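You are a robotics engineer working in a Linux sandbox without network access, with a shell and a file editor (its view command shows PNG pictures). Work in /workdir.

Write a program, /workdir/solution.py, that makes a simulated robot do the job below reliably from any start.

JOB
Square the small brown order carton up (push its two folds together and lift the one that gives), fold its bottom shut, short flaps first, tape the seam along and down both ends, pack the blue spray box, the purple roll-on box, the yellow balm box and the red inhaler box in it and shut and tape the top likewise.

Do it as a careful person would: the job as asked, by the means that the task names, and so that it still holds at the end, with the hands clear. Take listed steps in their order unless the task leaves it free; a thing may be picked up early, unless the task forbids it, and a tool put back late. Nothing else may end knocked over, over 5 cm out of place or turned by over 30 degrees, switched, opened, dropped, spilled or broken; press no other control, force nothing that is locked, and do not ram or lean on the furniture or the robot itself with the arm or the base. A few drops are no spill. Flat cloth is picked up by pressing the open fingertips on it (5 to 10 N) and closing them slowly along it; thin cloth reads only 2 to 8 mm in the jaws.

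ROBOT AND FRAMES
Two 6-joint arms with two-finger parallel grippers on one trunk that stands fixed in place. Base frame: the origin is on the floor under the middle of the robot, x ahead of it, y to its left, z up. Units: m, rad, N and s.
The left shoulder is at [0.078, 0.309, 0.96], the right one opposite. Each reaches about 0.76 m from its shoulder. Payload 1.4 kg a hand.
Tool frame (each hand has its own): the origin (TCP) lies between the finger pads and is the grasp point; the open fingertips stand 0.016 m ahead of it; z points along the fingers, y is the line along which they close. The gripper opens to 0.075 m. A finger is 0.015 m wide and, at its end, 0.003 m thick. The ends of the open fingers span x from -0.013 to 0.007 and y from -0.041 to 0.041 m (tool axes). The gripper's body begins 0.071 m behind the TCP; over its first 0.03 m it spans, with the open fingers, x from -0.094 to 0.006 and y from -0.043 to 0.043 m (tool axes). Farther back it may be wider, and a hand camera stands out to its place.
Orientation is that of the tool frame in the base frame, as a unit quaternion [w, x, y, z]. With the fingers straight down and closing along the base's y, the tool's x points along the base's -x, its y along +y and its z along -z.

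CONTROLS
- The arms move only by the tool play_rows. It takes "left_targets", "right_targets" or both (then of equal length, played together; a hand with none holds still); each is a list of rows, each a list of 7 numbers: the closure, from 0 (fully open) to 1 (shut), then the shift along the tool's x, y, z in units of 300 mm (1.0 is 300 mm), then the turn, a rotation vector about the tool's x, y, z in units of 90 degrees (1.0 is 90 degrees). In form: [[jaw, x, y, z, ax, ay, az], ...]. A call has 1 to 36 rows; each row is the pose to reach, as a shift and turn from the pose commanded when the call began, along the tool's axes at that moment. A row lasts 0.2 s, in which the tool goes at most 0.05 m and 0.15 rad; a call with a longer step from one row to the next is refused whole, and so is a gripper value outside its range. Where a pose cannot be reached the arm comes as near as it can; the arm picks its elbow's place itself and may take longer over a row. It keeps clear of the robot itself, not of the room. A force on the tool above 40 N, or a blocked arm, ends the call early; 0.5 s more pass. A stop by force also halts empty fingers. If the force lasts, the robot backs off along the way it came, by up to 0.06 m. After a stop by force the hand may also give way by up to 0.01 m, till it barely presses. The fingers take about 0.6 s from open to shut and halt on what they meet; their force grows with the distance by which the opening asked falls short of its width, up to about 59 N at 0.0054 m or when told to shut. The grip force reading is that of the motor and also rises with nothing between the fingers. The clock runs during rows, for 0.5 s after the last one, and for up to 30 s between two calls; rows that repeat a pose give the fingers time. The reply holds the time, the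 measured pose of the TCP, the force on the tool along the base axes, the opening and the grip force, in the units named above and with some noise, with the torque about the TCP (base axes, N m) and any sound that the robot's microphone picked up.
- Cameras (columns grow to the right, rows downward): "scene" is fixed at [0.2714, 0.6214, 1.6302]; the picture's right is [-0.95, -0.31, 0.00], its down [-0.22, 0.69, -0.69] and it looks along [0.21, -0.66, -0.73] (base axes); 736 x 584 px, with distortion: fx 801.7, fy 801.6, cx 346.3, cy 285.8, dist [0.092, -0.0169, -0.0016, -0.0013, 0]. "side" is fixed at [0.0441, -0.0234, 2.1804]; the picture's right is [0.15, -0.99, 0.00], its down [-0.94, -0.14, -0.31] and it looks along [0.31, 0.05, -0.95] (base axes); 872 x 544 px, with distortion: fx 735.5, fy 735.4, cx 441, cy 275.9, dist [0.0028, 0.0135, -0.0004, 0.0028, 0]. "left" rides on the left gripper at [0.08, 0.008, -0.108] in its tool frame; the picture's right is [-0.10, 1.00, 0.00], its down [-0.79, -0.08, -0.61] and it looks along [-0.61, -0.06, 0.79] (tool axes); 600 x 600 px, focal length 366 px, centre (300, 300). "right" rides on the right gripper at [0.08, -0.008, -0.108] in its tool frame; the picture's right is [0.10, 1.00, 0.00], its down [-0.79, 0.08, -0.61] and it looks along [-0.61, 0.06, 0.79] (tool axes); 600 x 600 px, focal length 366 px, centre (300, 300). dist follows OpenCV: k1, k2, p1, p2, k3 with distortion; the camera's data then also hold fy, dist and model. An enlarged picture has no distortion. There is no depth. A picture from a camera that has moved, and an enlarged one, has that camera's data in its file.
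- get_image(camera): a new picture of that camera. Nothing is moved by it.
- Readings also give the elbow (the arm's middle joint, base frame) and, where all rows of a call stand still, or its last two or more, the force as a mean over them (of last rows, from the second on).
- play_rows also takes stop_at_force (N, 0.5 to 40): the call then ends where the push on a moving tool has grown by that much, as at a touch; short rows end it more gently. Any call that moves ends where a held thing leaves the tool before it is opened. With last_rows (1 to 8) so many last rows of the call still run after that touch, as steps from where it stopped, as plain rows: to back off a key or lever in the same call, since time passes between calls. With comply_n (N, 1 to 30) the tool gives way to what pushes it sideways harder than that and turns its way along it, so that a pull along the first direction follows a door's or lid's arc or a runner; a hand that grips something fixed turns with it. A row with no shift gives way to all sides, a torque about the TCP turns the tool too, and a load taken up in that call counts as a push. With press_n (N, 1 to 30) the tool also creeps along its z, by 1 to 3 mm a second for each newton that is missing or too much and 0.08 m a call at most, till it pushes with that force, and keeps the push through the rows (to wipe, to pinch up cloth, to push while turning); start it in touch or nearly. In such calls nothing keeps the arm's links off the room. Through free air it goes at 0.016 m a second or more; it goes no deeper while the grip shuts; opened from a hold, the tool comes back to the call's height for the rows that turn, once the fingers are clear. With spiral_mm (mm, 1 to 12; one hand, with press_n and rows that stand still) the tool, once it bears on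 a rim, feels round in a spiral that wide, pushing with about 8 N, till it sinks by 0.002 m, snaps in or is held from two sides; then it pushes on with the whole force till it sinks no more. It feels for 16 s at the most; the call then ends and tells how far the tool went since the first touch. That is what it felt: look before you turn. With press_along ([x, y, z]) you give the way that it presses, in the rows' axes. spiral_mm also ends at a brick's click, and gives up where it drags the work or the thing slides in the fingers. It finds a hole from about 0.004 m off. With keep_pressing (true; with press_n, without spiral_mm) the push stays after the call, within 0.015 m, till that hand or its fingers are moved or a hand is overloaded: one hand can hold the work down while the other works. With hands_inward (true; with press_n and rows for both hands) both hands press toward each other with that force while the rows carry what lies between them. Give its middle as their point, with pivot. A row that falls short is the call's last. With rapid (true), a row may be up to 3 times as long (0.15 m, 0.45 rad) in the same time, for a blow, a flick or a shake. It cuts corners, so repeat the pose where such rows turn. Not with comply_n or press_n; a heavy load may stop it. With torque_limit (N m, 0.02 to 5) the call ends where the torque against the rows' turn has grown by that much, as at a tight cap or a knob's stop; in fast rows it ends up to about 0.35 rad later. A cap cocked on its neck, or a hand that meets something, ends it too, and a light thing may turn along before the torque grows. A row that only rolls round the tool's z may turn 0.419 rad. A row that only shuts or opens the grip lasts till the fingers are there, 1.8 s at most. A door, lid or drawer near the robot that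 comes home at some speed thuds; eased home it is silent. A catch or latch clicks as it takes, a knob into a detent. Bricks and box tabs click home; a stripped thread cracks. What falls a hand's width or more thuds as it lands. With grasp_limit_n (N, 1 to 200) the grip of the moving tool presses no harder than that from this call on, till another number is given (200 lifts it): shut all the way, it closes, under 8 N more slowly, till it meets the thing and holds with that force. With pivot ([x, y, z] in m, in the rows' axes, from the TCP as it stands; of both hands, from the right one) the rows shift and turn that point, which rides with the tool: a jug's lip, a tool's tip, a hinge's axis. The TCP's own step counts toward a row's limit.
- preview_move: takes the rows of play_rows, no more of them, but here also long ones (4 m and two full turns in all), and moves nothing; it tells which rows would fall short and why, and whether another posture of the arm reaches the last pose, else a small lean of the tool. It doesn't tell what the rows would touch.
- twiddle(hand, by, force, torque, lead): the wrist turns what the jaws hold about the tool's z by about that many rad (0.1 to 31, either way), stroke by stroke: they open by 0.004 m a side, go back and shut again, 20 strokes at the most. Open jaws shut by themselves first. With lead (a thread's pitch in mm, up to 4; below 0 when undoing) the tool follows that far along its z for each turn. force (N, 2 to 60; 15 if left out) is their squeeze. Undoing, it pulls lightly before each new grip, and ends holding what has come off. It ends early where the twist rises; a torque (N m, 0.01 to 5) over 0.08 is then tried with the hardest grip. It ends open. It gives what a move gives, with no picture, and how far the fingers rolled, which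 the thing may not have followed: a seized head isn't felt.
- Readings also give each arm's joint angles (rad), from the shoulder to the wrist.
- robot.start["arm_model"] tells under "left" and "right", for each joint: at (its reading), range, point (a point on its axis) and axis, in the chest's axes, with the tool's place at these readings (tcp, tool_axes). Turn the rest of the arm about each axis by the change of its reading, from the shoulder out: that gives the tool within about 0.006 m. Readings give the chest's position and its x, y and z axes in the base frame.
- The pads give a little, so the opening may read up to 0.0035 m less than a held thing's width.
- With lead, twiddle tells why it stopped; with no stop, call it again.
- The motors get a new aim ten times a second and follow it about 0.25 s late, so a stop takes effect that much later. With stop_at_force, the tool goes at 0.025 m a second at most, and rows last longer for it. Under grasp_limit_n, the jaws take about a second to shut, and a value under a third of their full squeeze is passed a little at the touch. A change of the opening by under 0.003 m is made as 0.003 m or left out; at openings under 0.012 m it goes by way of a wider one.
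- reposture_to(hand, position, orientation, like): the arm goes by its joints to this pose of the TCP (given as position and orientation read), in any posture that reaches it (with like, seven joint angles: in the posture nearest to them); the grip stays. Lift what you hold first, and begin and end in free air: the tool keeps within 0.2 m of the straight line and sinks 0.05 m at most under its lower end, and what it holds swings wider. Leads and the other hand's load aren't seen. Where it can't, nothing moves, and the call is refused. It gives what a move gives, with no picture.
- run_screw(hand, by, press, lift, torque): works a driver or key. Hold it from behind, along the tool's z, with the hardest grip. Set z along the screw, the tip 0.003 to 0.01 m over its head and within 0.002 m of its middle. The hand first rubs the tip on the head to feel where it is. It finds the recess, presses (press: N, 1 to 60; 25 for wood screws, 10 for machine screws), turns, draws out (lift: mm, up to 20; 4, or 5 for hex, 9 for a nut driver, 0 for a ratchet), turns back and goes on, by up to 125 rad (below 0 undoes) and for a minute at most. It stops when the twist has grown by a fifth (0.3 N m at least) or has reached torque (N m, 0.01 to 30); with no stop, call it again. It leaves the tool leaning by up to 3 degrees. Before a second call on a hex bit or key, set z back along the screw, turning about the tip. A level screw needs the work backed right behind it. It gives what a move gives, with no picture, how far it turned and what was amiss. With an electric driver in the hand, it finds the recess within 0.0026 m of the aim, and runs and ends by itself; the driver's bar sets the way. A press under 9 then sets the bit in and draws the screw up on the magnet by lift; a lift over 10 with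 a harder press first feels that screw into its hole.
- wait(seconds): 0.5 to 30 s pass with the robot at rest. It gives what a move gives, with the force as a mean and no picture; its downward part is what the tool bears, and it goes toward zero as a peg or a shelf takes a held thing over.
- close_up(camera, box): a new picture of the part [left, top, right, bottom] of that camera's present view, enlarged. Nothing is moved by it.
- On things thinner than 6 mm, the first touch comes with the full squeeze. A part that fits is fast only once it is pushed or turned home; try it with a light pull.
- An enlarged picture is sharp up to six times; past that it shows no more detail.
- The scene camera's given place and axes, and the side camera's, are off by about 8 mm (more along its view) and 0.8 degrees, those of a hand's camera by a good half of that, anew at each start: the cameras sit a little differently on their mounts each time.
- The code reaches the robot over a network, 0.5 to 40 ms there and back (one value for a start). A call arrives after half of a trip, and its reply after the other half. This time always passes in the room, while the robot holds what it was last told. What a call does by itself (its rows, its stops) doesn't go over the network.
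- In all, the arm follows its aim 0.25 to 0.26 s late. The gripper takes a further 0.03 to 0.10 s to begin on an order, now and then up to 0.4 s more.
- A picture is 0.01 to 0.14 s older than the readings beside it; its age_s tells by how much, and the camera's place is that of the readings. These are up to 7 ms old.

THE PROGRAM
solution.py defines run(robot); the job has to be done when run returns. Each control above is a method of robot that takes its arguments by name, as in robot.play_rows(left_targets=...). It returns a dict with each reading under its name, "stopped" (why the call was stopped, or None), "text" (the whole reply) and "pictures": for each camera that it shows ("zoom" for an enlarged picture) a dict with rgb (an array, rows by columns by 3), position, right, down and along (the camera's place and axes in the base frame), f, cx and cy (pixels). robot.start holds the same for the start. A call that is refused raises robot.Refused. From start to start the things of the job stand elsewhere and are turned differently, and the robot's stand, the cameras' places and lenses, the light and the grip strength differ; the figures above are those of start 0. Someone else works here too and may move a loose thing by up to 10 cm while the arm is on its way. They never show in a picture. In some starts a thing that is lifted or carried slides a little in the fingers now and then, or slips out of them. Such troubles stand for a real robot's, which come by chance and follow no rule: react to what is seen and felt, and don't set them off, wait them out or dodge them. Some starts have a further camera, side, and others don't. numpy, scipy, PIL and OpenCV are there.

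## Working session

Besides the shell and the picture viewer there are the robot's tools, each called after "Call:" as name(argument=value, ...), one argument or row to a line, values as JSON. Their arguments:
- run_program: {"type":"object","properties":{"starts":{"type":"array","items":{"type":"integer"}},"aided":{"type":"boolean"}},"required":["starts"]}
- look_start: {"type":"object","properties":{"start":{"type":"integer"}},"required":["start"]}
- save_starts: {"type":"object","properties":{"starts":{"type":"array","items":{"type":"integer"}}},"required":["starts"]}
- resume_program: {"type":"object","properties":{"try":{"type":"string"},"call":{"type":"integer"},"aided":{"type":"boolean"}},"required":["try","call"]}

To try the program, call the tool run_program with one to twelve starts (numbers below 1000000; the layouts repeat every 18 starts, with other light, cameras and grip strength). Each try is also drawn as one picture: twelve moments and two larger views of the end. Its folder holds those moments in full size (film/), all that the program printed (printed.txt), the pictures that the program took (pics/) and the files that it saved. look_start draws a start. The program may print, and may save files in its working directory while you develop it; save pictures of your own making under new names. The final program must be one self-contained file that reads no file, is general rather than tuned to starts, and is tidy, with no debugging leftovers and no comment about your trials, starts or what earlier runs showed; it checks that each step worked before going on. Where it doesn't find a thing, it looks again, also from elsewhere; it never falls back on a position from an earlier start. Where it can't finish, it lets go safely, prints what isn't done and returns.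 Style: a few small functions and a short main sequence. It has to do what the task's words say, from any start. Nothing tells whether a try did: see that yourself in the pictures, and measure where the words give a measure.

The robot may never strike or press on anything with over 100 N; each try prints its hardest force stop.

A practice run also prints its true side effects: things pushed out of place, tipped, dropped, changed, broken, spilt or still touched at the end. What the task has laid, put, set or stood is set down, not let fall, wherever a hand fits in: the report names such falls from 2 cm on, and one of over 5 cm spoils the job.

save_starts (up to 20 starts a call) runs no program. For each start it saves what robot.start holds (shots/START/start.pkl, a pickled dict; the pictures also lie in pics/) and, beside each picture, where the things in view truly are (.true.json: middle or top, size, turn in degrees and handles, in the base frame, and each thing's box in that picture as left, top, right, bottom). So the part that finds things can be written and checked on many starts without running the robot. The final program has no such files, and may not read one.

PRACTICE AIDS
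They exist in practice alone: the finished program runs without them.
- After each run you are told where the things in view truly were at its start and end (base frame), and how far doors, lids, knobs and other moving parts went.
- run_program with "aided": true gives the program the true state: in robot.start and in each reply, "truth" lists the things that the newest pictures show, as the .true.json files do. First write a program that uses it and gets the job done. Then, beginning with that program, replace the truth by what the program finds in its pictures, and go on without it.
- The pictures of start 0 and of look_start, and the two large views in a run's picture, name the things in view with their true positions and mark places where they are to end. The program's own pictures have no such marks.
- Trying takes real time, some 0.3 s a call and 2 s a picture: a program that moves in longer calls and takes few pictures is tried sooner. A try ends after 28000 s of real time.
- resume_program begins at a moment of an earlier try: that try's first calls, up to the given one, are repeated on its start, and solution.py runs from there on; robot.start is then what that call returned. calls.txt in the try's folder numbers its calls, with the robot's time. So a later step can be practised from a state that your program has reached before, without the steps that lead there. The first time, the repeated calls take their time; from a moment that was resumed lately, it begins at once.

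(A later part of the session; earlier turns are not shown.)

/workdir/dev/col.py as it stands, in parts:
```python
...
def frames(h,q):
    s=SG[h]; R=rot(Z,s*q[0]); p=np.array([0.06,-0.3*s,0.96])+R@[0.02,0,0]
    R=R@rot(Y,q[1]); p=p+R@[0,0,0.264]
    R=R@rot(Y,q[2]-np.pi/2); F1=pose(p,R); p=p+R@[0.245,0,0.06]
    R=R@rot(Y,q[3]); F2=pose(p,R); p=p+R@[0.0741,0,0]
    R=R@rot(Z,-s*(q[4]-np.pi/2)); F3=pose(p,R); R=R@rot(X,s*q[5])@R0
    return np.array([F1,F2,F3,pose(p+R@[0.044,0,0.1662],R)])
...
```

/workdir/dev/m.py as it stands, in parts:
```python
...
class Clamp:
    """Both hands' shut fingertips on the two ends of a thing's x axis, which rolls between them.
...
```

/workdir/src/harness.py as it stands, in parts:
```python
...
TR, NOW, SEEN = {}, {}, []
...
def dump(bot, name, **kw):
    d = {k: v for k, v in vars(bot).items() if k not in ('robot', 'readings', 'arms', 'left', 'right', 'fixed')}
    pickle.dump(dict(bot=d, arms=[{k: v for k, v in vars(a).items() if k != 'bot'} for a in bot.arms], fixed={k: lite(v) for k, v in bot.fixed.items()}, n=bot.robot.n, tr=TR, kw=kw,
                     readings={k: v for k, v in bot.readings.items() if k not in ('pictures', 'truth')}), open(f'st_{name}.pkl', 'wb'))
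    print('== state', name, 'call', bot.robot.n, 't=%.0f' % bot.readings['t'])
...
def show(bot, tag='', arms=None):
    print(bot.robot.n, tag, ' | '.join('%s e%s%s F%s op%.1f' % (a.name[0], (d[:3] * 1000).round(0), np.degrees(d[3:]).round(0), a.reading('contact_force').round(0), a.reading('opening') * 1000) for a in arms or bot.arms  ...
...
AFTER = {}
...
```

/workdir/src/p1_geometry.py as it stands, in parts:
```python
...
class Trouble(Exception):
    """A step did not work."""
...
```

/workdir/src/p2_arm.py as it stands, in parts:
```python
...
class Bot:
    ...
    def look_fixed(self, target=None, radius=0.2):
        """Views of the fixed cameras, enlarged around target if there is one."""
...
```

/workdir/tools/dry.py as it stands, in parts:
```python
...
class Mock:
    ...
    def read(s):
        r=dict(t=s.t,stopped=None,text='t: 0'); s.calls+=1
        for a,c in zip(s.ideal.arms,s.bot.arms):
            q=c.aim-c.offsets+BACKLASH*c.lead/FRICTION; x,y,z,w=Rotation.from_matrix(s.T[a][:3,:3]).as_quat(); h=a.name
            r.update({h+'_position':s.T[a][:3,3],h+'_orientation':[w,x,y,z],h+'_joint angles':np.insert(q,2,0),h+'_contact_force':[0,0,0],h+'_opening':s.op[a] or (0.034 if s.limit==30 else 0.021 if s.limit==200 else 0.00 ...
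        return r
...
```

```bash
cd /workdir && cat src/p5_boxes.py src/p9_main.py src/harness.py tools/build.py tools/dry.py
```

```text
# ---------------------------------------------------------------------------- sliding, clamping, carrying

TABLE_FRICTION = 0.27
TURN_PER_METRE = {'carton': 200, 'box': 330}


def table_spot(bot, x, y, heading):
    return spot_of(bot.table @ pose([x, y, 0], turn(Z, heading)))


def in_table(bot, spot):
    return spot_of(inverse(bot.table) @ on_table(spot))


def near_spot(a, b, distance, angle):
    return np.linalg.norm(a[:2] - b[:2]) < distance and abs(wrap(a[2] - b[2], 180)) < angle


def footing(bot, spots, size, ignore):
    """For a rectangle at each spot, the gap to other things and how far its middle is on the table."""
    spots = np.asarray(spots)
    u, v = (np.linspace(-side / 2, side / 2, int(side / 0.02) + 2) for side in size[:2])
    rim = np.array([(a, b, 0.005, 1) for a in u for b in v if a in u[[0, -1]] or b in v[[0, len(v) // 2, -1]]])
    frames = hinge(2, np.radians(spots[..., 2]), spots * [1, 1, 0] + TABLE * Z)
    gap = gap_to_shape(rim @ frames.swapaxes(-1, -2) * [1, 1, 1, 0], others_than(bot, *ignore))
    middle = at(inverse(bot.table), frames[..., :3, 3])[..., :2] - [bot.table_size[0] / 2, 0]
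    return gap, (bot.table_size / 2 - np.abs(middle)).min(-1)


def stroke(start, goal, via=None):
    """Spots along a way on the table, turning evenly with the distance."""
    corners = np.array([start[:2]] + ([] if via is None else [via]) + [goal[:2]])
    along = np.r_[0, np.cumsum(np.linalg.norm(np.diff(corners, axis=0), axis=1) + 1e-6)]
    return np.c_[corners, start[2] + wrap(goal[2] - start[2], 180) * along / along[-1]], along[-1]


def can_slide(bot, name, size, spots):
    """Whether the way keeps off other things and on the table, or gets no worse than it begins."""
    fine = np.concatenate([np.linspace(a, b, 7) for a, b in zip(spots, spots[1:])])
    gap, inside = footing(bot, fine, size, (name,))
    return gap.min() > min(gap[0] - 0.002, 0.006) and inside.min() > min(inside[0] - 0.002, 0.045)


def slide_grip(arm, name, size, spots):
    """The best way to press open fingertips on a flat thing all along spots, in its top's frame."""
    if name == 'carton':
        points, swings = [np.array([x, y, 0]) for x in (0, -0.07, 0.07) for y in (0, -0.04)], range(0, 360, 30)
    else:
        points, swings = [0 * X, 0.02 * X, -0.02 * X], [a + b for a in (0, 180) for b in (0, 20, -20, 40, -40, 55, -55)]
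    choices = list(itertools.product(points, swings, (0, 12, -12, 24, -24, 36, -36, -48)))
    grips = np.array([tip_at(point, facing(swing, 90 - lean)) for point, swing, lean in choices])
    tops = np.array([on_table(spot, size[2]) for spot in spots])
    scores = arm.rate(tops @ grips[:, None], ignore=(name, 'table'), opening=0.07,
                      touch=joined([bot_table(arm), block_on_table(spots[0], size)]))
    best = (scores - [0.02 * np.linalg.norm(point) + 5e-5 * abs(lean) for point, _, lean in choices]).argmax()
    return grips[best] if scores[best] > 0.006 else None


def bot_table(arm):
    return arm.bot.obstacles['table']


def slide(arm, name, size, spots, grip, force=11):
    """Drags a flat thing through spots with the fingertips, which are above the first."""
    poses = [on_table(spot, size[2]) @ grip for spot in spots]
    arm.move(shifted(poses[0], 0.008 * Z))
    arm.settle()
    arm.press(-force * Z, poses[0], step=0.004)
    for a, b, T in zip(spots, spots[1:], poses[1:]):
        arm.press(-force * Z + TABLE_FRICTION * force * unit(np.r_[(b - a)[:2], 1e-9]))
        arm.move(T, step=0.012, angle=4)
    arm.press(0 * Z)
    arm.move(arm.raised(poses[-1], 0.03), arm.raised(poses[-1], 0.09))
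    del arm.bot.obstacles[name]


def hover(arm, T, opening, height=0.09):
    """Brings a hand above T, and the other one out of its way."""
    other = arm.bot.left if arm.side > 0 else arm.bot.right
    rest(other)
    arm.travel(arm.raised(T, height), opening)


def track_flat_carton(bot, *arms):
    spot = bot.places['carton']
    middle = np.r_[spot[:2], TABLE]
    views = [bot.look(arm) for arm in arms] + bot.look_fixed(middle, 0.3)
    fit = Fit(lying_carton, spot, [0.02, 0.02, 8], views, ('brown',), 0.03, others_than(bot, 'carton'))
    if fit.quality < 0.55 or fit.support < 80 or (fit.doubt > [0.002, 0.002, 1]).any():
        views.append(look_at(bot.right, middle, distances=(0.3, 0.45), slopes=(50, 85)))
        fit.x = find_flat_carton(views, (0.001, 0.003))
    put_flat_carton(bot, fit.x)


def slide_carton(bot, goal, distance, angle):
    """Brings the flat carton near a spot, stroke by stroke."""
    arm = bot.right
    for _ in range(8):
        start = bot.places['carton']
        if near_spot(start, goal, distance, angle):
            return
        vias = [None] + [(start + goal)[:2] / 2 + r * way(a)[:2] for r in (0.03, 0.05, 0.07, 0.1) for a in range(0, 360, 30)]
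        needed = abs(wrap(goal[2] - start[2], 180)) / TURN_PER_METRE['carton']
        ways = sorted((stroke(start, goal, via) for via in vias), key=lambda w: max(w[1], 3 * needed - 2 * w[1]))
        grips = ((spots, slide_grip(arm, 'carton', FLAT_CARTON, spots)) for spots, _ in ways
                 if can_slide(bot, 'carton', FLAT_CARTON, spots))
        spots, grip = next((found for found in grips if found[1] is not None), (None, None))
        check(grip is not None, 'there is no way to slide the carton')
        hover(arm, on_table(start, FLAT_CARTON[2]) @ grip, 0.07, 0.15)
        track_flat_carton(bot, arm)
        if near_spot(bot.places['carton'], start, 0.01, 3):
            hover(arm, on_table(start, FLAT_CARTON[2]) @ grip, 0.07, 0.06)
            slide(arm, 'carton', FLAT_CARTON, spots, grip)
            put_flat_carton(bot, spots[-1])
            arm.move(arm.raised(arm.goal, 0.08))
            track_flat_carton(bot, arm)
    check(near_spot(bot.places['carton'], goal, 2 * distance, 2 * angle), 'the carton does not follow the hand')


def shift_carton_aside(bot):
    """Makes room in the middle of the table by sliding the carton toward the tape gun."""
    spots = np.array([table_spot(bot, 0.105, y, -90) for y in np.arange(-0.25, 0.1, 0.005)])
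    gap, _ = footing(bot, spots, FLAT_CARTON, ('carton',) + BOXES)
    slide_carton(bot, spots[(gap > 0.02).argmax()], 0.015, 5)


class Clamp:
    """Both hands' shut fingertips on the two ends of a thing's x axis, which rolls between them.

    frames are the thing's poses along the way and rolls how far it has rolled at each.
    """

    def __init__(self, bot, name, contact, frames, rolls, size):
        self.bot, self.frames, self.paths, self.signs, self.score = bot, np.array(frames), {}, {}, 1
        toward_left = np.sign(frames[0][:3, 0] @ (bot.left.shoulder - bot.right.shoulder))
        for arm in bot.arms:
            sign = self.signs[arm] = -arm.side * toward_left
            tools, costs = clamp_tools(sign, tuple(contact), tuple(rolls))
            options = self.frames @ tools
            scores = arm.rate(options, ignore=(name,), opening=0, touch=blocks((frames[0], size)))
            best = (np.minimum(scores, 0.012) - costs - (scores < 0.004)).argmax()
            self.paths[arm], self.score = options[best], min(self.score, min(scores[best], 0.012) - costs[best] / 2)
            if scores[best] < 0.004:
                self.score = -1
                return

    def outside(self, index, distance):
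        return {arm: shifted(path[index], distance * self.signs[arm] * self.frames[index][:3, 0])
                for arm, path in self.paths.items()}

    def hover(self, height):
        for arm, T in self.outside(0, 0.012).items():
            arm.travel(arm.raised(T, height), 0)

    def squeeze(self, index, force, lift=0, **how):
        self.bot.move({arm: [path[index]] for arm, path in self.paths.items()}, **how, pushes={
            arm: (lift / 2 * Z - force * sign * self.frames[index][:3, 0], TIP) for arm, sign in self.signs.items()})

    def play(self, force, weight, height):
        self.bot.move({arm: [T] for arm, T in self.outside(0, 0.012).items()}, step=0.015)
        self.bot.settle(*self.paths)
        self.squeeze(0, force, step=0.003)
        for index in range(1, len(self.frames)):
            self.squeeze(index, force, weight * (index < len(self.frames) - 1), step=0.008, angle=4)
        self.squeeze(-1, 0, step=0.003)
        self.bot.move({arm: [T, arm.raised(T, height)] for arm, T in self.outside(-1, 0.014).items()}, step=0.015)


@functools.cache
def clamp_tools(sign, contact, rolls):
    """Ways to hold a tool against one end, in the thing's frames, and what speaks against each."""
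    choices = list(itertools.product((1, 0.7, 0.4), (30, 42, 55), range(-75, 46, 15), (-135, -90, -45, 0, 45, 90, 135)))
    point = np.array(contact) * [sign, 1, 1]
    tools = [[tip_at(point, turn(X, start + (follow - 1) * roll) @ facing(90 + 90 * sign, 90 - lean, spin))
              for roll in rolls] for follow, lean, start, spin in choices]
    return np.array(tools), np.array([0.008 * (1 - follow) + 1e-4 * abs(lean - 42) for follow, lean, _, _ in choices])


def tumbling(bot, colour, spot):
    """The better of the two ways to stand a flat box on a long side: the clamp and where it ends."""
    found, size, rolls = [], box_size(True), (0, 30, 60, 90)
    for heading in (spot[2], spot[2] + 180):
        start = on_table(np.r_[spot[:2], heading], size[2] / 2)
        edge = at(start, -size / 2 * [0, 1, 1])
        frames = [turned(start, start[:3, 0], roll, edge) for roll in rolls]
        end = spot_of(frames[-1])
        gap, inside = footing(bot, [end], BOX, (colour,))
        if gap[0] > 0.006 and inside[0] > 0.04:
            found.append((Clamp(bot, colour, (size[0] / 2 + 0.002, 0.028, 0.002), frames, rolls, size), end))
    return max(found, key=lambda way_up: way_up[0].score, default=(None, None))


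def tumble(bot, colour):
    start = bot.places[colour]
    tumbling(bot, colour, start)[0].hover(0.1)
    track_box(bot, colour, *bot.arms)
    if not (bot.flat[colour] and near_spot(bot.places[colour], start, 0.01, 6)):
        return
    clamp, end = tumbling(bot, colour, bot.places[colour])
    check(clamp and clamp.score > 0, 'the %s box cannot be stood up where it is' % colour)
    clamp.hover(0.06)
    clamp.play(5, 0.8, 0.06)
    put_box(bot, colour, end, False)
    track_box(bot, colour, *bot.arms)


def slide_box(bot, arm, colour, spots, grip):
    size = box_size(True)
    hover(arm, on_table(spots[0], size[2]) @ grip, 0.07)
    track_box(bot, colour, arm)
    if bot.flat[colour] and near_spot(bot.places[colour], spots[0], 0.006, 5):
        hover(arm, on_table(spots[0], size[2]) @ grip, 0.07, 0.06)
        slide(arm, colour, size, spots, grip)
        put_box(bot, colour, spots[-1], True)
        track_box(bot, colour, arm)


def slide_to_tumble(bot, colour, wanted):
    """A short slide to where a flat box can be stood up well: arm, spots and grip, or None."""
    start, size = bot.places[colour], box_size(True)
    goals = []
    for x, y, swing in itertools.product(np.arange(0.06, 0.28, 0.03), np.arange(-0.1, 0.3, 0.03), range(-90, 91, 15)):
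        goal = np.r_[table_spot(bot, x, y, 0)[:2], start[2] + swing]
        length = np.linalg.norm((goal - start)[:2])
        if abs(swing) < TURN_PER_METRE['box'] * length:
            goals.append((0.3 * length + np.linalg.norm(goal[:2] - [0.38, -0.02]) + abs(wrap(goal[2] - 90, 180)) / 400, goal))
    goals = np.array([goal for _, goal in sorted(goals, key=lambda pair: pair[0])])
    gap, _ = footing(bot, goals, size + [0.04, 0, 0], (colour,))
    free = (spots for goal in goals[gap > 0.006] for spots in [stroke(start, goal)[0]] if can_slide(bot, colour, size, spots))
    for spots in itertools.islice(free, 25):
        clamp, _ = tumbling(bot, colour, spots[-1])
        for arm in bot.arms if clamp and clamp.score > wanted else ():
            grip = slide_grip(arm, colour, size, spots)
            if grip is not None:
                return arm, colour, spots, grip


def box_grips(choices, depth):
    return np.array([tip_at([offset * np.cos(np.radians(flip)), 0, BOX[2] - depth], facing(flip, 90 - lean))
                     for flip, offset, lean in choices])


def carry_grip(arm, colour, *spots):
    """The best grip on a standing box that serves at all spots: its score, pose and opening."""
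    choices = list(itertools.product((0, 180), (0, -0.02, 0.02), (0, 10, -10, 20, 30, 40, 48)))
    grips, found = box_grips(choices, 0.03), []
    options = np.array([on_table(spot, lift) for spot in spots for lift in (0, 0.04)]) @ grips[:, None]
    costs = np.array([0.05 * abs(offset) + 4e-5 * abs(lean) for _, offset, lean in choices])
    for opening in (0.06, 0.048):
        scores = np.minimum(arm.rate(options, ignore=(colour,), opening=opening), 0.008)
        best = (scores - costs - (scores < 0.001)).argmax()
        found.append((scores[best], grips[best], opening))
    return max(found, key=lambda grip: grip[0] + grip[2] / 4)


def pick_box(bot, arm, colour, grip, opening, lift):
    """Grips and lifts a standing box; false if it is not where it was."""
    start = bot.places[colour]
    hover(arm, on_table(start) @ grip, opening)
    track_box(bot, colour, arm)
    if bot.flat[colour] or not near_spot(bot.places[colour], start, 0.01, 6):
        return False
    T = on_table(np.r_[bot.places[colour][:2], start[2] + wrap(bot.places[colour][2] - start[2], 180)]) @ grip
    arm.travel(arm.raised(T, 0.045), ignore=(colour,))
    arm.settle()
    arm.move(T, step=0.008)
    arm.settle(rounds=1)
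    arm.set_jaws(0, grasp_limit_n=30)
    arm.opening = 0
    check(abs(arm.reading('opening') - 0.034) < 0.005, 'the %s box was not gripped' % colour)
    del bot.obstacles[colour]
    cells = np.array(list(itertools.product((-0.05, -0.017, 0.017, 0.05), [0], (0.018, 0.041, 0.064))))
    arm.cargo = np.c_[at(inverse(grip), cells), np.full(len(cells), 0.02)]
    arm.weight = (1.2 * Z, at(inverse(grip), BOX[2] / 2 * Z))
    arm.move(arm.raised(T, 0.03), arm.raised(T, lift), step=0.015)
    return True


def let_go(arm, opening):
    arm.weight, arm.cargo = (0 * Z, TIP), arm.cargo[:0]
    arm.move()
    arm.set_jaws(opening)


def carry_box(bot, arm, colour, goal, grip, opening):
    if not pick_box(bot, arm, colour, grip, opening, 0.1):
        return
    T = on_table(goal) @ grip
    arm.travel(arm.raised(T, 0.1))
    arm.move(arm.raised(T, 0.03), shifted(T, 0.01 * Z), step=0.015)
    arm.settle()
    arm.move(shifted(T, -0.002 * Z), step=0.003)
    let_go(arm, opening)
    put_box(bot, colour, goal, False)
    arm.move(arm.raised(T, 0.04), arm.raised(T, 0.09), step=0.015)
    track_box(bot, colour, arm)


def carry_to_any(bot, arm, colour, goals, then=None, margin=0.025):
    """The first goal to which the arm can carry a box, and from which then could take it."""
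    start = bot.places[colour]
    if carry_grip(arm, colour, start)[0] < 0.001:
        return None
    gap, inside = footing(bot, goals, BOX, (colour,))
    for spot in np.array(goals)[(gap > margin) & (inside > 0.05)][:40]:
        if then is None or carry_grip(then, colour, spot)[0] > 0.007:
            for goal in (spot, spot + [0, 0, 180]):
                score, grip, opening = carry_grip(arm, colour, start, goal)
                if score > 0.001:
                    return arm, colour, goal, grip, opening


def stored(bot, colour):
    x, y, _ = in_table(bot, bot.places[colour])
    return not bot.flat[colour] and x > 0.31 and y < 0.03


def next_box_move(bot, colours):
    """What to do next to get one of these boxes standing at the back of the table."""
    store = [table_spot(bot, x, y, 0) for x in (0.345, 0.37) for y in np.arange(-0.24, 0.01, 0.01)]
    middle = [table_spot(bot, x, y, heading) for x in np.arange(0.08, 0.26, 0.03)
              for y in np.arange(-0.1, 0.4, 0.03) for heading in (0, 30, -30)]
    middle.sort(key=lambda spot: np.linalg.norm(spot[:2] - [0.37, -0.02]))
    colours = sorted(colours, key=lambda colour: bot.places[colour][1])
    standing, flat = [c for c in colours if not bot.flat[c]], [c for c in colours if bot.flat[c]]
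    for colour in standing:
        yield carry_box, carry_to_any(bot, bot.right, colour, store, margin=0.03)
    for colour in standing:
        yield carry_box, carry_to_any(bot, bot.left, colour, middle, bot.right)
    for wanted in (0.007, 0.002):
        for colour in flat:
            clamp, _ = tumbling(bot, colour, bot.places[colour])
            yield tumble, clamp and clamp.score > wanted - 0.002 and (colour,)
        for colour in flat:
            yield slide_box, slide_to_tumble(bot, colour, wanted)


def store_boxes(bot):
    """Stands all boxes up at the back of the table, out of the carton's way."""
    for _ in range(30):
        colours = [colour for colour in BOXES if not stored(bot, colour)]
        if not colours:
            return
        action, details = next((move for move in next_box_move(bot, colours) if move[1]), (None, None))
        check(action, 'there is no way to move the boxes')
        action(bot, *details)
    raise Trouble('the boxes could not be stood aside')


# ---------------------------------------------------------------------------- the job

STEPS = [('get its bearings', calibrate), ('find the things', survey), ('slide the carton aside', shift_carton_aside),
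         ('stand the boxes aside', store_boxes)]


def run(robot):
    bot = Bot(robot)
    for name, step in STEPS:
        step(bot)


# ======================= development harness =======================
import pickle, time, traceback, sys, os
np.set_printoptions(precision=3, suppress=True, linewidth=200)
TR, NOW, SEEN = {}, {}, []
class Spy:
    def __init__(s, robot, n=0): s.r, s.n, s.start, s.Refused = robot, n, robot.start, robot.Refused; s.note(robot.start)
    def note(s, r):
        if r.get('truth'):
            NOW.clear(); NOW.update({t['name'].replace('small brown order ', '').replace('carton ', ''): t for t in r['truth']}); TR.update(NOW)
    def __getattr__(s, name):
        def f(**kw):
            r = getattr(s.r, name)(**kw); s.n += 1; s.note(r)
            extra = [l[:150] for l in r['text'].split('\n') if name in ('play_rows', 'wait') and not l.startswith(('t:', 'left_', 'right_', 'chest', 'stops so far', 'left joints allow', 'right joints allow', 'truth', 'heard: rip'))]
            if extra: print('   NOTE', s.n, extra)
            return r
        return f
def lite(v):
    v = pickle.loads(pickle.dumps(vars(v))); v['masks'] = {}; v['rgb'] = v['rgb'].clip(0, 255).round().astype(np.uint8); return v
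def unlite(d):
    v = View.__new__(View); vars(v).update(d); v.rgb = v.rgb.astype(np.float32); return v
def dump(bot, name, **kw):
    d = {k: v for k, v in vars(bot).items() if k not in ('robot', 'readings', 'arms', 'left', 'right', 'fixed')}
    pickle.dump(dict(bot=d, arms=[{k: v for k, v in vars(a).items() if k != 'bot'} for a in bot.arms], fixed={k: lite(v) for k, v in bot.fixed.items()}, n=bot.robot.n, tr=TR, kw=kw,
                     readings={k: v for k, v in bot.readings.items() if k not in ('pictures', 'truth')}), open(f'st_{name}.pkl', 'wb'))
    print('== state', name, 'call', bot.robot.n, 't=%.0f' % bot.readings['t'])
def restore(robot, path):
    d = pickle.load(open(path, 'rb')); bot = Bot.__new__(Bot); vars(bot).update(d['bot']); TR.update(d['tr']); bot.robot = Spy(robot, d['n']) if robot else None; bot.readings = d['readings']
    bot.arms = bot.left, bot.right = Arm.__new__(Arm), Arm.__new__(Arm)
    for a, s in zip(bot.arms, d['arms']): vars(a).update(s); a.bot = bot
    bot.fixed = {k: unlite(v) for k, v in d['fixed'].items()}; bot.kw = d['kw']
    return bot
def overlay(view, shape, place=None, col=(255, 0, 0), im=None):
    im = view.rgb[..., ::-1].clip(0, 255).astype(np.uint8).copy() if im is None else im
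    for p in outline(shape, view, view.place if place is None else place, None, 0.004)[2]: cv2.circle(im, (int(round(p[0])), int(round(p[1]))), 1, col, -1)
    return im
def flaps():
    c = NOW.get('carton', {})
    return 'T %s yaw %s tilt %s ' % (c.get('centre'), c.get('yaw'), c.get('tilt')) + ' '.join('%s%.0f' % (''.join(w[0] for w in k.split()), v['now']) for k, v in sorted(NOW.items()) if 'now' in v and abs(v['now']) > 2.5 and k != 'back wall')
def show(bot, tag='', arms=None):
    print(bot.robot.n, tag, ' | '.join('%s e%s%s F%s op%.1f' % (a.name[0], (d[:3] * 1000).round(0), np.degrees(d[3:]).round(0), a.reading('contact_force').round(0), a.reading('opening') * 1000) for a in arms or bot.arms for d in [difference(a.goal, a.place)]).replace('. ', ' ').replace('.]', ']').replace('  ', ' '))
def snap(bot, tag, target, radius=0.18, save=True):
    views = bot.look_fixed(np.asarray(target), radius); show(bot, tag); print('     ', flaps())
    if save:
        for v in views: cv2.imwrite(f'my_{bot.robot.n:04d}_{tag}_{v.camera}.jpg', v.rgb[..., ::-1])
_view = Bot.view
def _logged(self, *a):
    v = _view(self, *a); SEEN.append(v); v.n = self.robot.n; v.truth = dict(NOW); del SEEN[:-40]; return v
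Bot.view = _logged
def keep_views(name, count):
    pickle.dump([lite(v) for v in SEEN[-count:]], open(f'views_{name}.pkl', 'wb'))
AFTER = {}
def run(robot):
    first = 0
    if FROM: bot = restore(robot, '/workdir/runs/%s/st_%s.pkl' % FROM); first = int(FROM[1]) if FROM[1].isdigit() else len(STEPS)
    else: bot = Bot(Spy(robot))
    try:
        for k, (name, step) in list(enumerate(STEPS))[first:TO]:
            t = time.time(); (attempt(bot, step) if 'attempt' in globals() else step(bot)); print('done', k, name, 'real %.0fs' % (time.time() - t))
            if step.__name__ in AFTER: AFTER[step.__name__](bot)
            dump(bot, str(k + 1))
        if 'extra' in globals(): extra(bot)
    except Exception:
        print('FAILED at call', bot.robot.n, [f'{f.name}:{f.lineno}' for f in traceback.extract_tb(sys.exc_info()[2])][1:], repr(sys.exc_info()[1])[:300]); keep_views('fail', 10); dump(bot, 'fail')
def _cal(bot):
    k = TR.get('carton')
    if k: print('  carton err', (bot.places['carton'] - np.r_[(np.array(k['centre']) + 0.075 * way(k['yaw']))[:2], k['yaw']]) * [1000, 1000, 1])
    print('  fixed', list(bot.fixed), 'offs', *[np.degrees(a.offsets).round(1) for a in bot.arms])
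def truth_errors(bot):
    for name, t in TR.items():
        key = 'gun' if name == 'red tape gun' else name.split()[0]
        if key in bot.places and ('box' in name or key in ('gun', 'leaflet')):
            e = bot.places[key] - np.r_[t['centre'][:2], t['yaw']]; print('  %s[%.0f %.0f %.0f]' % (key, e[0] * 1000, e[1] * 1000, wrap(e[2], 90)), '' if key not in bot.flat or bot.flat[key] == (t['centre'][2] < 0.77) else 'WRONG-FLAT', end='')
    print()
def _sur(bot):
    keep_views('survey', 6); print('  table', spot_of(bot.table), bot.table_size); truth_errors(bot)
AFTER.update(calibrate=_cal, survey=_sur)

def logged(name):
    f = globals()[name]
    def g(bot, *a, **k):
        t = time.time(); r = f(bot, *a, **k); c = next((x for x in a if isinstance(x, str)), None)
        print(' ', bot.robot.n, name, *[x.name for x in a if isinstance(x, Arm)], c, c and bot.places[c], c and 'flat' * bot.flat[c], '%.0fs' % (time.time() - t)); return r
    globals()[name] = g
for _n in ('carry_box', 'slide_box', 'tumble'): logged(_n)
"""build.py final | build.py [from=RUN:STATE] [to=N] [x=extra.py]  -> solution.py (and dev/m.py for import)"""
import sys,glob,pickle
a=dict(s.split('=') for s in sys.argv[1:] if '=' in s)
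src=''.join(open(f).read() for f in sorted(glob.glob('/workdir/src/p*.py')))
FROM=None
if 'from' in a:
    r,st=a['from'].split(':'); r=sorted(glob.glob(f'/workdir/runs/{r}*'))[0].split('/')[-1]; FROM=(r,st)
    print('resume',r,'call',pickle.load(open(f'/workdir/runs/{r}/st_{st}.pkl','rb'))['n'])
dev=src+open('/workdir/src/harness.py').read()+f"FROM={FROM!r}\nTO={a.get('to')}\n"+(open('/workdir/'+a['x']).read() if 'x' in a else '')
open('/workdir/dev/m.py','w').write(dev)
open('/workdir/solution.py','w').write(src if 'final' in sys.argv else dev)
"""dry.py START [V=1]: perfect kinematics, no physics; fits return their guess"""
import sys,pickle,os,io,contextlib,json,glob; sys.path.insert(0,'/workdir/dev')
import m; from m import *
class Mock:
    class Refused(Exception): pass
    def __init__(s,n):
        s.start=pickle.load(open(f'/workdir/shots/{n}/start.pkl','rb')); s.t=0; s.calls=0; s.worst={}; s.bot=None; s.limit=0
        s.ideal=Bot(s); s.T={a:a.command for a in s.ideal.arms}; s.op={a:0.075 for a in s.T}
        if m.FROM:
            b=restore(None,'/workdir/runs/%s/st_%s.pkl'%m.FROM); s.T={a:c.command for a,c in zip(s.ideal.arms,b.arms)}
    def read(s):
        r=dict(t=s.t,stopped=None,text='t: 0'); s.calls+=1
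        for a,c in zip(s.ideal.arms,s.bot.arms):
            q=c.aim-c.offsets+BACKLASH*c.lead/FRICTION; x,y,z,w=Rotation.from_matrix(s.T[a][:3,:3]).as_quat(); h=a.name
            r.update({h+'_position':s.T[a][:3,3],h+'_orientation':[w,x,y,z],h+'_joint angles':np.insert(q,2,0),h+'_contact_force':[0,0,0],h+'_opening':s.op[a] or (0.034 if s.limit==30 else 0.021 if s.limit==200 else 0.004),h+'_gripper_force':0})
        return r
    def play_rows(s,**kw):
        n=0; s.limit=kw.get('grasp_limit_n',s.limit)
        for a in s.ideal.arms:
            T0=s.T[a]
            for r in kw.get(a.name+'_targets',[]):
                T=T0@pose(np.array(r[1:4])*0.3,rotation(np.array(r[4:7])*np.pi/2)); assert steps_between(s.T[a],T,0.05,8.59)<=1; assert 0<=r[0]<=1; s.T[a]=T; s.op[a]=0.075*(1-r[0]); n=len(kw[a.name+'_targets'])
        L,R=s.bot.arms; B=[c.balls(c.aim) for c in (L,R)]
        for key,v in (('arms',gap_to_balls(*B)),('trunkL',gap_to_shape(B[0],TRUNK)),('trunkR',gap_to_shape(B[1],TRUNK)),('roomL',L.solve(L.goal)[1]),('roomR',R.solve(R.goal)[1])):
            if v<s.worst.get(key,(9,))[0]: s.worst[key]=(round(float(v),3),[f.name+':%d'%f.lineno for f in traceback.extract_stack() if f.filename.endswith('m.py') and f.name not in('send','move','f','travel','move_by','press','run','settle','set_jaws','attempt')][-1:])
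        s.t+=0.2*n+0.5; return s.read()
    def get_image(s,camera): return {'pictures':{camera:s.start['pictures'][camera]},'text':'','stopped':None}
    def close_up(s,camera,box): return {'pictures':{'zoom':s.start['pictures'].get(camera,s.start['pictures']['scene'])},'text':'','stopped':None}
    def wait(s,seconds): s.t+=seconds; return s.read()
class FakeFit:
    def __init__(s,model,guess,spread,views,colours,reach=0.02,others=None,**kw):
        model(np.array(guess,float)); s.x=np.array(guess,float); s.places=[v.place for v in views]; s.covariance=np.eye(len(guess)+6*len(views))*1e-6; s.doubt=np.zeros(len(guess)); s.support=200; s.quality=0.9; s.pixel=[0.001]*len(views); s.views=views; s.model=model
def from_truth(n):
    import lay; t=lay.truth(n)
    def survey(bot):
        bot.table=on_table([0.325+lay.OFF[n][0],-0.165+lay.OFF[n][1],0]) if n in lay.OFF else on_table([0.183,-0.135,-45]); bot.table_size=size=np.array([0.52,0.985])
        bot.places['leaflet']=table_spot(bot,0.413,0.285,0); bot.places['gun']=table_spot(bot,0.224,-0.356,10)
        bot.obstacles={'table':blocks((bot.table@pose([0.26,0,-0.1]),(0.53,2.5,0.2))),'leaflet':joined([leaflet_shape(bot.places['leaflet']),block_on_table(bot.places['leaflet'],LEAFLET[:2]+(0.02,))]),'wall':blocks((bot.table@pose(0.62*X),(0.2,2.5,2))),'gun':gun_bulk(on_table(bot.places['gun'],GUN_LEVEL))}
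        k=t['carton']; put_flat_carton(bot,np.r_[(np.array(k['centre'])+0.075*way(k['yaw']))[:2],k['yaw']])
        for name,b in t.items():
            if name.endswith('box') and name.split()[0] in BOXES: put_box(bot,name.split()[0],np.r_[b['centre'][:2],b['yaw']],b['centre'][2]<0.77)
        rest(*bot.arms)
    m.STEPS[:2]=[('-',lambda b:None),('-',survey)]; m.AFTER.clear()
if __name__=='__main__':
    if not m.FROM: from_truth(int(sys.argv[1]))
    mock=Mock(int(sys.argv[1])); os.makedirs('/tmp/mock',exist_ok=True); os.chdir('/tmp/mock'); m.Fit=FakeFit
    send=Bot.send
    def s2(self,*a,**k): mock.bot=self; return send(self,*a,**k)
    Bot.send=s2
    if os.environ.get('LAX'): m.check=lambda c,w: c or print('CHECK',w)
    out=io.StringIO()
    with contextlib.redirect_stdout(out): m.run(mock)
    o=out.getvalue(); print(o if os.environ.get('V') else o[o.index('FAILED'):] if 'FAILED' in o else '\n'.join(l for l in o.split('\n') if l.startswith('CHECK')))
    print('t=%.0f calls=%d'%(mock.t,mock.calls),mock.worst)
```

```bash
cd /workdir && nproc && python3 tools/build.py && time (for n in 0 1 2 4 5 6 7 8 9 10 11 12 13 14 15 16 17; do echo $n; done | xargs -P 4 -I{} sh -c 'OMP_NUM_THREADS=1 timeout 500 python3 tools/dry.py {} > /tmp/dry{}.txt 2>&1'); for n in 0 1 2 4 5 6 7 8 9 10 11 12 13 14 15 16 17; do echo "== $n $(cat /tmp/dry$n.txt | grep -v '^== state' | cut -c1-330)"; done
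```

```text
2
== 0 
t=211 calls=106 {'arms': (0.066, ['squeeze:1184']), 'trunkL': (0.024, ['slide:1094']), 'trunkR': (0.025, ['pick_box:1294']), 'roomL': (0.061, ['pick_box:1303']), 'roomR': (0.067, ['carry_box:1317'])}
== 1 
t=270 calls=137 {'arms': (0.056, ['squeeze:1184']), 'trunkL': (0.021, ['slide:1094']), 'trunkR': (0.009, ['hover:1181']), 'roomL': (0.069, ['play:1194']), 'roomR': (0.078, ['carry_box:1317'])}
== 2 
t=318 calls=160 {'arms': (0.082, ['squeeze:1184']), 'trunkL': (0.006, ['play:1188']), 'trunkR': (0.021, ['play:1188']), 'roomL': (0.062, ['hover:1181']), 'roomR': (0.066, ['pick_box:1303'])}
== 4 
t=205 calls=106 {'arms': (0.108, ['squeeze:1184']), 'trunkL': (0.019, ['play:1188']), 'trunkR': (0.023, ['pick_box:1296']), 'roomL': (0.062, ['carry_box:1317']), 'roomR': (0.069, ['carry_box:1317'])}
== 5 
t=239 calls=115 {'arms': (0.077, ['squeeze:1184']), 'trunkL': (0.021, ['play:1194']), 'trunkR': (0.019, ['squeeze:1184']), 'roomL': (0.114, ['hover:1181']), 'roomR': (0.063, ['pick_box:1303'])}
== 6 
t=209 calls=105 {'arms': (0.124, ['squeeze:1184']), 'trunkL': (0.027, ['let_go:1310']), 'trunkR': (0.026, ['squeeze:1184']), 'roomL': (0.069, ['pick_box:1303']), 'roomR': (0.065, ['rest:817'])}
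== 7 
t=244 calls=117 {'arms': (0.069, ['squeeze:1184']), 'trunkL': (0.023, ['slide:1094']), 'trunkR': (0.009, ['play:1188']), 'roomL': (0.061, ['hover:1181']), 'roomR': (0.045, ['pick_box:1294'])}
== 8 
t=289 calls=139 {'arms': (0.046, ['hover:1181']), 'trunkL': (0.019, ['hover:1181']), 'trunkR': (0.014, ['squeeze:1184']), 'roomL': (0.069, ['play:1194']), 'roomR': (0.064, ['pick_box:1303'])}
== 9 
t=255 calls=126 {'arms': (0.066, ['play:1194']), 'trunkL': (0.014, ['squeeze:1184']), 'trunkR': (0.03, ['let_go:1310']), 'roomL': (0.098, ['rest:817']), 'roomR': (0.075, ['play:1194'])}
== 10 
t=225 calls=115 {'arms': (0.125, ['squeeze:1184']), 'trunkL': (0.021, ['carry_box:1320']), 'trunkR': (0.021, ['pick_box:1294']), 'roomL': (0.062, ['carry_box:1317']), 'roomR': (0.069, ['carry_box:1317'])}
== 11 FAILED at call 56 ['store_boxes:1373', 'check:25'] Trouble('there is no way to move the boxes')

t=75 calls=36 {'arms': (0.125, ['squeeze:1184']), 'trunkL': (0.025, ['play:1194']), 'trunkR': (0.028, ['squeeze:1184']), 'roomL': (0.139, ['hover:1181']), 'roomR': (0.111, ['carry_box:1317'])}
== 12 
t=202 calls=104 {'arms': (0.044, ['play:1194']), 'trunkL': (0.022, ['slide:1099']), 'trunkR': (0.014, ['squeeze:1184']), 'roomL': (0.108, ['play:1188']), 'roomR': (0.048, ['pick_box:1303'])}
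== 13 
t=205 calls=103 {'arms': (0.124, ['squeeze:1184']), 'trunkL': (0.016, ['hover:1181']), 'trunkR': (0.021, ['pick_box:1296']), 'roomL': (0.159, ['play:1194']), 'roomR': (0.06, ['pick_box:1303'])}
== 14 
t=218 calls=115 {'arms': (0.076, ['squeeze:1184']), 'trunkL': (0.023, ['slide:1099']), 'trunkR': (0.013, ['squeeze:1184']), 'roomL': (0.061, ['play:1188']), 'roomR': (0.083, ['hover:1109'])}
== 15 FAILED at call 109 ['store_boxes:1373', 'check:25'] Trouble('there is no way to move the boxes')

t=138 calls=73 {'arms': (0.21, ['pick_box:1303']), 'trunkL': (0.038, ['pick_box:1294']), 'trunkR': (0.021, ['pick_box:1294']), 'roomL': (0.07, ['pick_box:1303']), 'roomR': (0.078, ['pick_box:1292'])}
== 16 
t=158 calls=84 {'arms': (0.105, ['squeeze:1184']), 'trunkL': (0.02, ['play:1194']), 'trunkR': (0.022, ['pick_box:1294']), 'roomL': (0.097, ['slide:1101']), 'roomR': (0.068, ['carry_box:1317'])}
== 17 FAILED at call 37 ['store_boxes:1373', 'check:25'] Trouble('there is no way to move the boxes')

t=46 calls=25 {'arms': (0.282, ['pick_box:1303']), 'trunkL': (0.063, ['carry_box:1323']), 'trunkR': (0.028, ['pick_box:1294']), 'roomL': (0.244, ['carry_box:1323']), 'roomR': (0.056, ['rest:817'])}
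real	0m49.793s
user	1m31.601s
sys	0m5.156s
```

```bash
cd /workdir && cat >> src/harness.py <<'EOF'
AFTER.update(shift_carton_aside=_cal, store_boxes=truth_errors)
EOF
python3 tools/build.py from=059_start3:2 && ls runs/059_start3 | head -30
```

```text
resume 059_start3 call 55
calls.txt
film
film.png
pics
printed.txt
solution.py
st_1.pkl
st_2.pkl
views_survey.pkl
```

Call:
resume_program(
  try="059_start3",
  call=55,
  aided=true,
)

```text
start 3: the program ran to its end; ended at 554 s after 338 calls; force stops 0; side effects: none; picture: runs/060_start3/film.png
truly, at the start (base frame, m): small brown order carton middle [0.395, -0.147, 0.742], turned -108.0 degrees; blue spray box middle [0.285, 0.301, 0.757], turned 43.0 degrees; small brown order carton inside top [0.35, -0.133, 0.818], turned -108.0 degrees; purple roll-on box middle [0.448, 0.285, 0.757], turned -118.0 degrees; yellow balm box middle [0.401, 0.141, 0.757], turned 2.0 degrees; red inhaler box middle [0.385, 0.06, 0.781], turned 4.0 degrees; small brown order carton left bottom flap middle [0.319, -0.097, 0.748], turned to 0.0 degrees (shut 90.0, open 0.0); small brown order carton front bottom flap middle [0.308, -0.12, 0.742], turned to 0.0 degrees (shut 90.0, open 0.0); small brown order carton left wall middle [0.403, -0.124, 0.748], turned to 2.0 degrees (shut 90.0, open 0.0); small brown order carton back bottom flap middle [0.262, -0.262, 0.751], turned to 0.0 degrees (shut 90.0, open 0.0); small brown order carton right bottom flap middle [0.258, -0.287, 0.744], turned to -0.0 degrees (shut 90.0, open 0.0); small brown order carton back wall middle [0.349, -0.29, 0.751], turned to 178.0 degrees (shut 90.0, open 0.0); small brown order carton left top flap middle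 [0.486, -0.15, 0.748], turned to 0.0 degrees (shut 90.0, open 0.0); small brown order carton front top flap middle [0.482, -0.175, 0.742], turned to 0.0 degrees (shut 90.0, open 0.0); small brown order carton right wall middle [0.342, -0.314, 0.744], turned to 2.0 degrees (shut 90.0, open 0.0); carton leaflet middle [0.638, 0.12, 0.873], turned -90.0 degrees
truly, at the end (base frame, m): small brown order carton middle [0.339, -0.182, 0.742], turned -93.0 degrees; blue spray box middle [0.285, 0.301, 0.757], turned 43.0 degrees; small brown order carton inside top [0.292, -0.18, 0.818], turned -93.0 degrees; purple roll-on box middle [0.37, 0.071, 0.757], turned -90.0 degrees; yellow balm box middle [0.568, -0.321, 0.781], turned 1.0 degrees; red inhaler box middle [0.569, -0.391, 0.781], turned 1.0 degrees; small brown order carton left bottom flap middle [0.253, -0.153, 0.748], turned to 0.0 degrees (shut 90.0, open 0.0); small brown order carton left wall middle [0.34, -0.157, 0.748], turned to 2.0 degrees (shut 90.0, open 0.0); small brown order carton front bottom flap middle [0.248, -0.178, 0.742], turned to 0.1 degrees (shut 90.0, open 0.0); small brown order carton left top flap middle [0.428, -0.161, 0.748], turned to 0.0 degrees (shut 90.0, open 0.0); small brown order carton front top flap middle [0.43, -0.186, 0.742], turned to 0.1 degrees (shut 90.0, open 0.0); small brown order carton back bottom flap middle [0.241, -0.328, 0.751], turned to 0.0 degrees (shut 90.0, open 0.0); small brown order carton back wall middle [0.332, -0.332, 0.751], turned to 178.0 degrees (shut 90.0, open 0.0); small brown order carton right bottom flap middle [0.244, -0.353, 0.744], turned to 0.0 degrees (shut 90.0, open 0.0); small brown order carton back top flap middle [0.424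, -0.336, 0.751], turned to 0.0 degrees (shut 90.0, open 0.0); carton leaflet middle [0.638, 0.12, 0.873], turned -90.0 degrees
truly, parts that move: small brown order carton left bottom flap turns from 90 (shut) to 0 (open) degrees: 0 at the start, 0 to 0 on the way, 0 at the end; small brown order carton front bottom flap turns from 90 (shut) to 0 (open) degrees: 0 at the start, 0 to 0.1 on the way, 0.1 at the end; small brown order carton left wall turns from 90 (shut) to 0 (open) degrees: 2 at the start, 2 to 2 on the way, 2 at the end; small brown order carton back bottom flap turns from 90 (shut) to 0 (open) degrees: 0 at the start, 0 to 0 on the way, 0 at the end; small brown order carton right bottom flap turns from 90 (shut) to 0 (open) degrees: -0 at the start, -0 to -0 on the way, 0 at the end; small brown order carton back wall turns from 90 (shut) to 0 (open) degrees: 178 at the start, 178 to 178 on the way, 178 at the end; small brown order carton left top flap turns from 90 (shut) to 0 (open) degrees: 0 at the start, 0 to 0 on the way, 0 at the end; small brown order carton front top flap turns from 90 (shut) to 0 (open) degrees: 0 at the start, 0 to 0.1 on the way, 0.1 at the end
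done 2 slide the carton aside real 19s
  carton err [-0.705 -3.577 -0.09 ]
  fixed ['scene', 'side'] offs [ 0.3  1.3 -1.1 -0.6  0.3  0.2] [-0.5  0.6 -0.1  2.4 -1.1 -5. ]
== state 3 call 77 t=122
  102 carry_box right red [ 0.568 -0.397  0.672]  21s
  121 slide_box left yellow [ 0.376  0.006 30.717] flat 17s
  147 tumble yellow [ 0.339  0.065 29.082]  30s
  169 carry_box right yellow [ 0.567 -0.328  0.028]  24s
  186 slide_box left purple [ 0.372  0.041 89.632] flat 16s
  212 tumble purple [  0.373   0.043 -91.486] flat 25s
  238 tumble purple [  0.373   0.044 -90.667] flat 27s
  262 tumble purple [  0.373   0.045 -90.38 ] flat 26s
  286 tumble purple [  0.372   0.047 -90.048] flat 26s
  316 tumble purple [  0.371   0.051 -89.631] flat 35s
  342 tumble purple [  0.37    0.053 -89.299] flat 27s
  368 tumble purple [  0.37    0.062 -91.654] flat 28s
   NOTE 393 ["left hand out of reach, approached as far as the arm can: row 16 (row 16: the arm would meet the robot's body; short by 0.007 m and 0.122 rad)"]
FAILED at call 393 ['store_boxes:1374', 'g:1470', 'tumble:1232', 'track_box:1008', 'look_at:840', 'travel:358', 'send:420', 'take:429'] Trouble('a move ended early: out of reach')
== state fail call 393 t=554
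```

View /workdir/runs/060_start3/film.png

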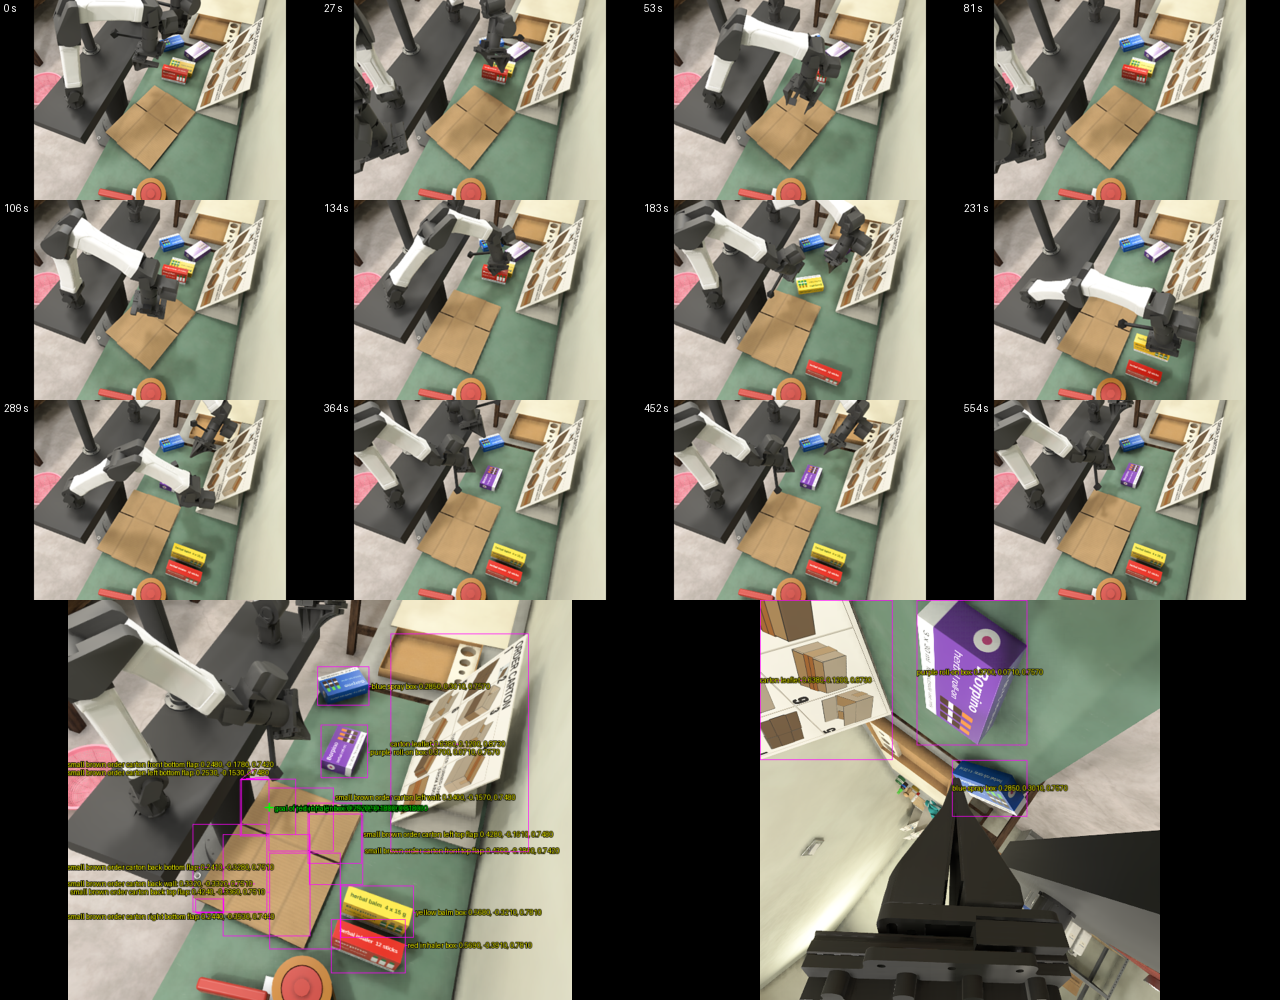

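```bash
cd /workdir && sed -n 186,214p runs/060_start3/calls.txt | cut -c1-200; ls runs/060_start3/pics | head -80 | tr '\n' ' '
```

```text
186 259.8 s close_up
187 264.3 s play_rows
188 269.1 s play_rows
189 269.1 s get_image
190 269.2 s get_image
191 269.2 s close_up
192 269.3 s close_up
193 271.9 s play_rows
194 273.9 s play_rows
195 275.4 s play_rows
196 276.1 s play_rows
197 277.1 s play_rows
198 277.8 s play_rows
199 279.9 s play_rows
200 282.0 s play_rows
201 284.1 s play_rows
202 286.3 s play_rows
203 287.8 s play_rows
204 289.3 s play_rows
205 289.3 s get_image
206 289.4 s get_image
207 289.4 s close_up
208 289.5 s close_up
209 291.6 s play_rows
210 291.7 s get_image
211 294.3 s play_rows
212 294.3 s get_image
213 303.2 s play_rows
214 308.1 s play_rows
074_right.json 074_right.png 075_zoom.json 075_zoom.png 076_zoom.json 076_zoom.png 094_right.json 094_right.png 095_zoom.json 095_zoom.png 096_zoom.json 096_zoom.png 100_right.json 100_right.png 101_zoom.json 101_zoom.png 102_zoom.json 102_zoom.png 122_right.json 122_right.png 123_zoom.json 123_zoom.png 124_zoom.json 124_zoom.png 128_left.json 128_left.png 129_zoom.json 129_zoom.png 130_zoom.json 130_zoom.png 144_left.json 144_left.png 145_zoom.json 145_zoom.png 146_zoom.json 146_zoom.png 150_left.json 150_left.png 151_right.json 151_right.png 152_zoom.json 152_zoom.png 153_zoom.json 153_zoom.png 167_left.json 167_left.png 168_right.json 168_right.png 169_zoom.json 169_zoom.png 170_zoom.json 170_zoom.png 172_left.json 172_left.png 175_left.json 175_left.png 179_right.json 179_right.png 180_zoom.json 180_zoom.png 181_zoom.json 181_zoom.png 197_right.json 197_right.png 198_zoom.json 198_zoom.png 199_zoom.json 199_zoom.png 203_left.json 203_left.png 204_zoom.json 204_zoom.png 205_zoom.json 205_zoom.png 216_left.json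 216_left.png 217_zoom.json 217_zoom.png 218_zoom.json 218_zoom.png 
```

```bash
cd /workdir && python3 - <<'EOF'
s=open('src/harness.py').read()
s=s.replace("""'%.0fs' % (time.time() - t)); return r
""","""'%.0fs' % (time.time() - t)); dump(bot, 'c%d' % bot.robot.n, quiet=True); return r
""").replace("def dump(bot, name, **kw):","def dump(bot, name, quiet=False, **kw):").replace("    print('== state', name,","    if not quiet: print('== state', name,")
open('src/harness.py','w').write(s)
EOF
mkdir -p x && cat > x/a.py <<'EOF'
_sq = Clamp.squeeze
def sq(self, index, force, lift=0, **how):
    _sq(self, index, force, lift, **how)
    bot = self.bot; mid = self.frames[index][:3, 3]
    views = bot.look_fixed(mid, 0.12); show(bot, 'sq%d' % index)
    for v in views: cv2.imwrite(f'my_{bot.robot.n:04d}_{v.camera}.jpg', v.rgb[..., ::-1])
    print('     ', [(k[:6], t['centre'], t['yaw'], t.get('tilt')) for k, t in NOW.items() if 'box' in k and np.linalg.norm(np.array(t['centre']) - mid) < 0.06], 'want', mid)
Clamp.squeeze = sq
_tu = tumble
COUNT = []
def tumble(bot, colour):
    _tu(bot, colour); COUNT.append(1)
    if len(COUNT) == 2: raise Trouble('enough')
EOF
python3 tools/build.py from=060_start3:3 x=x/a.py
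```

```text
resume 060_start3 call 77
```

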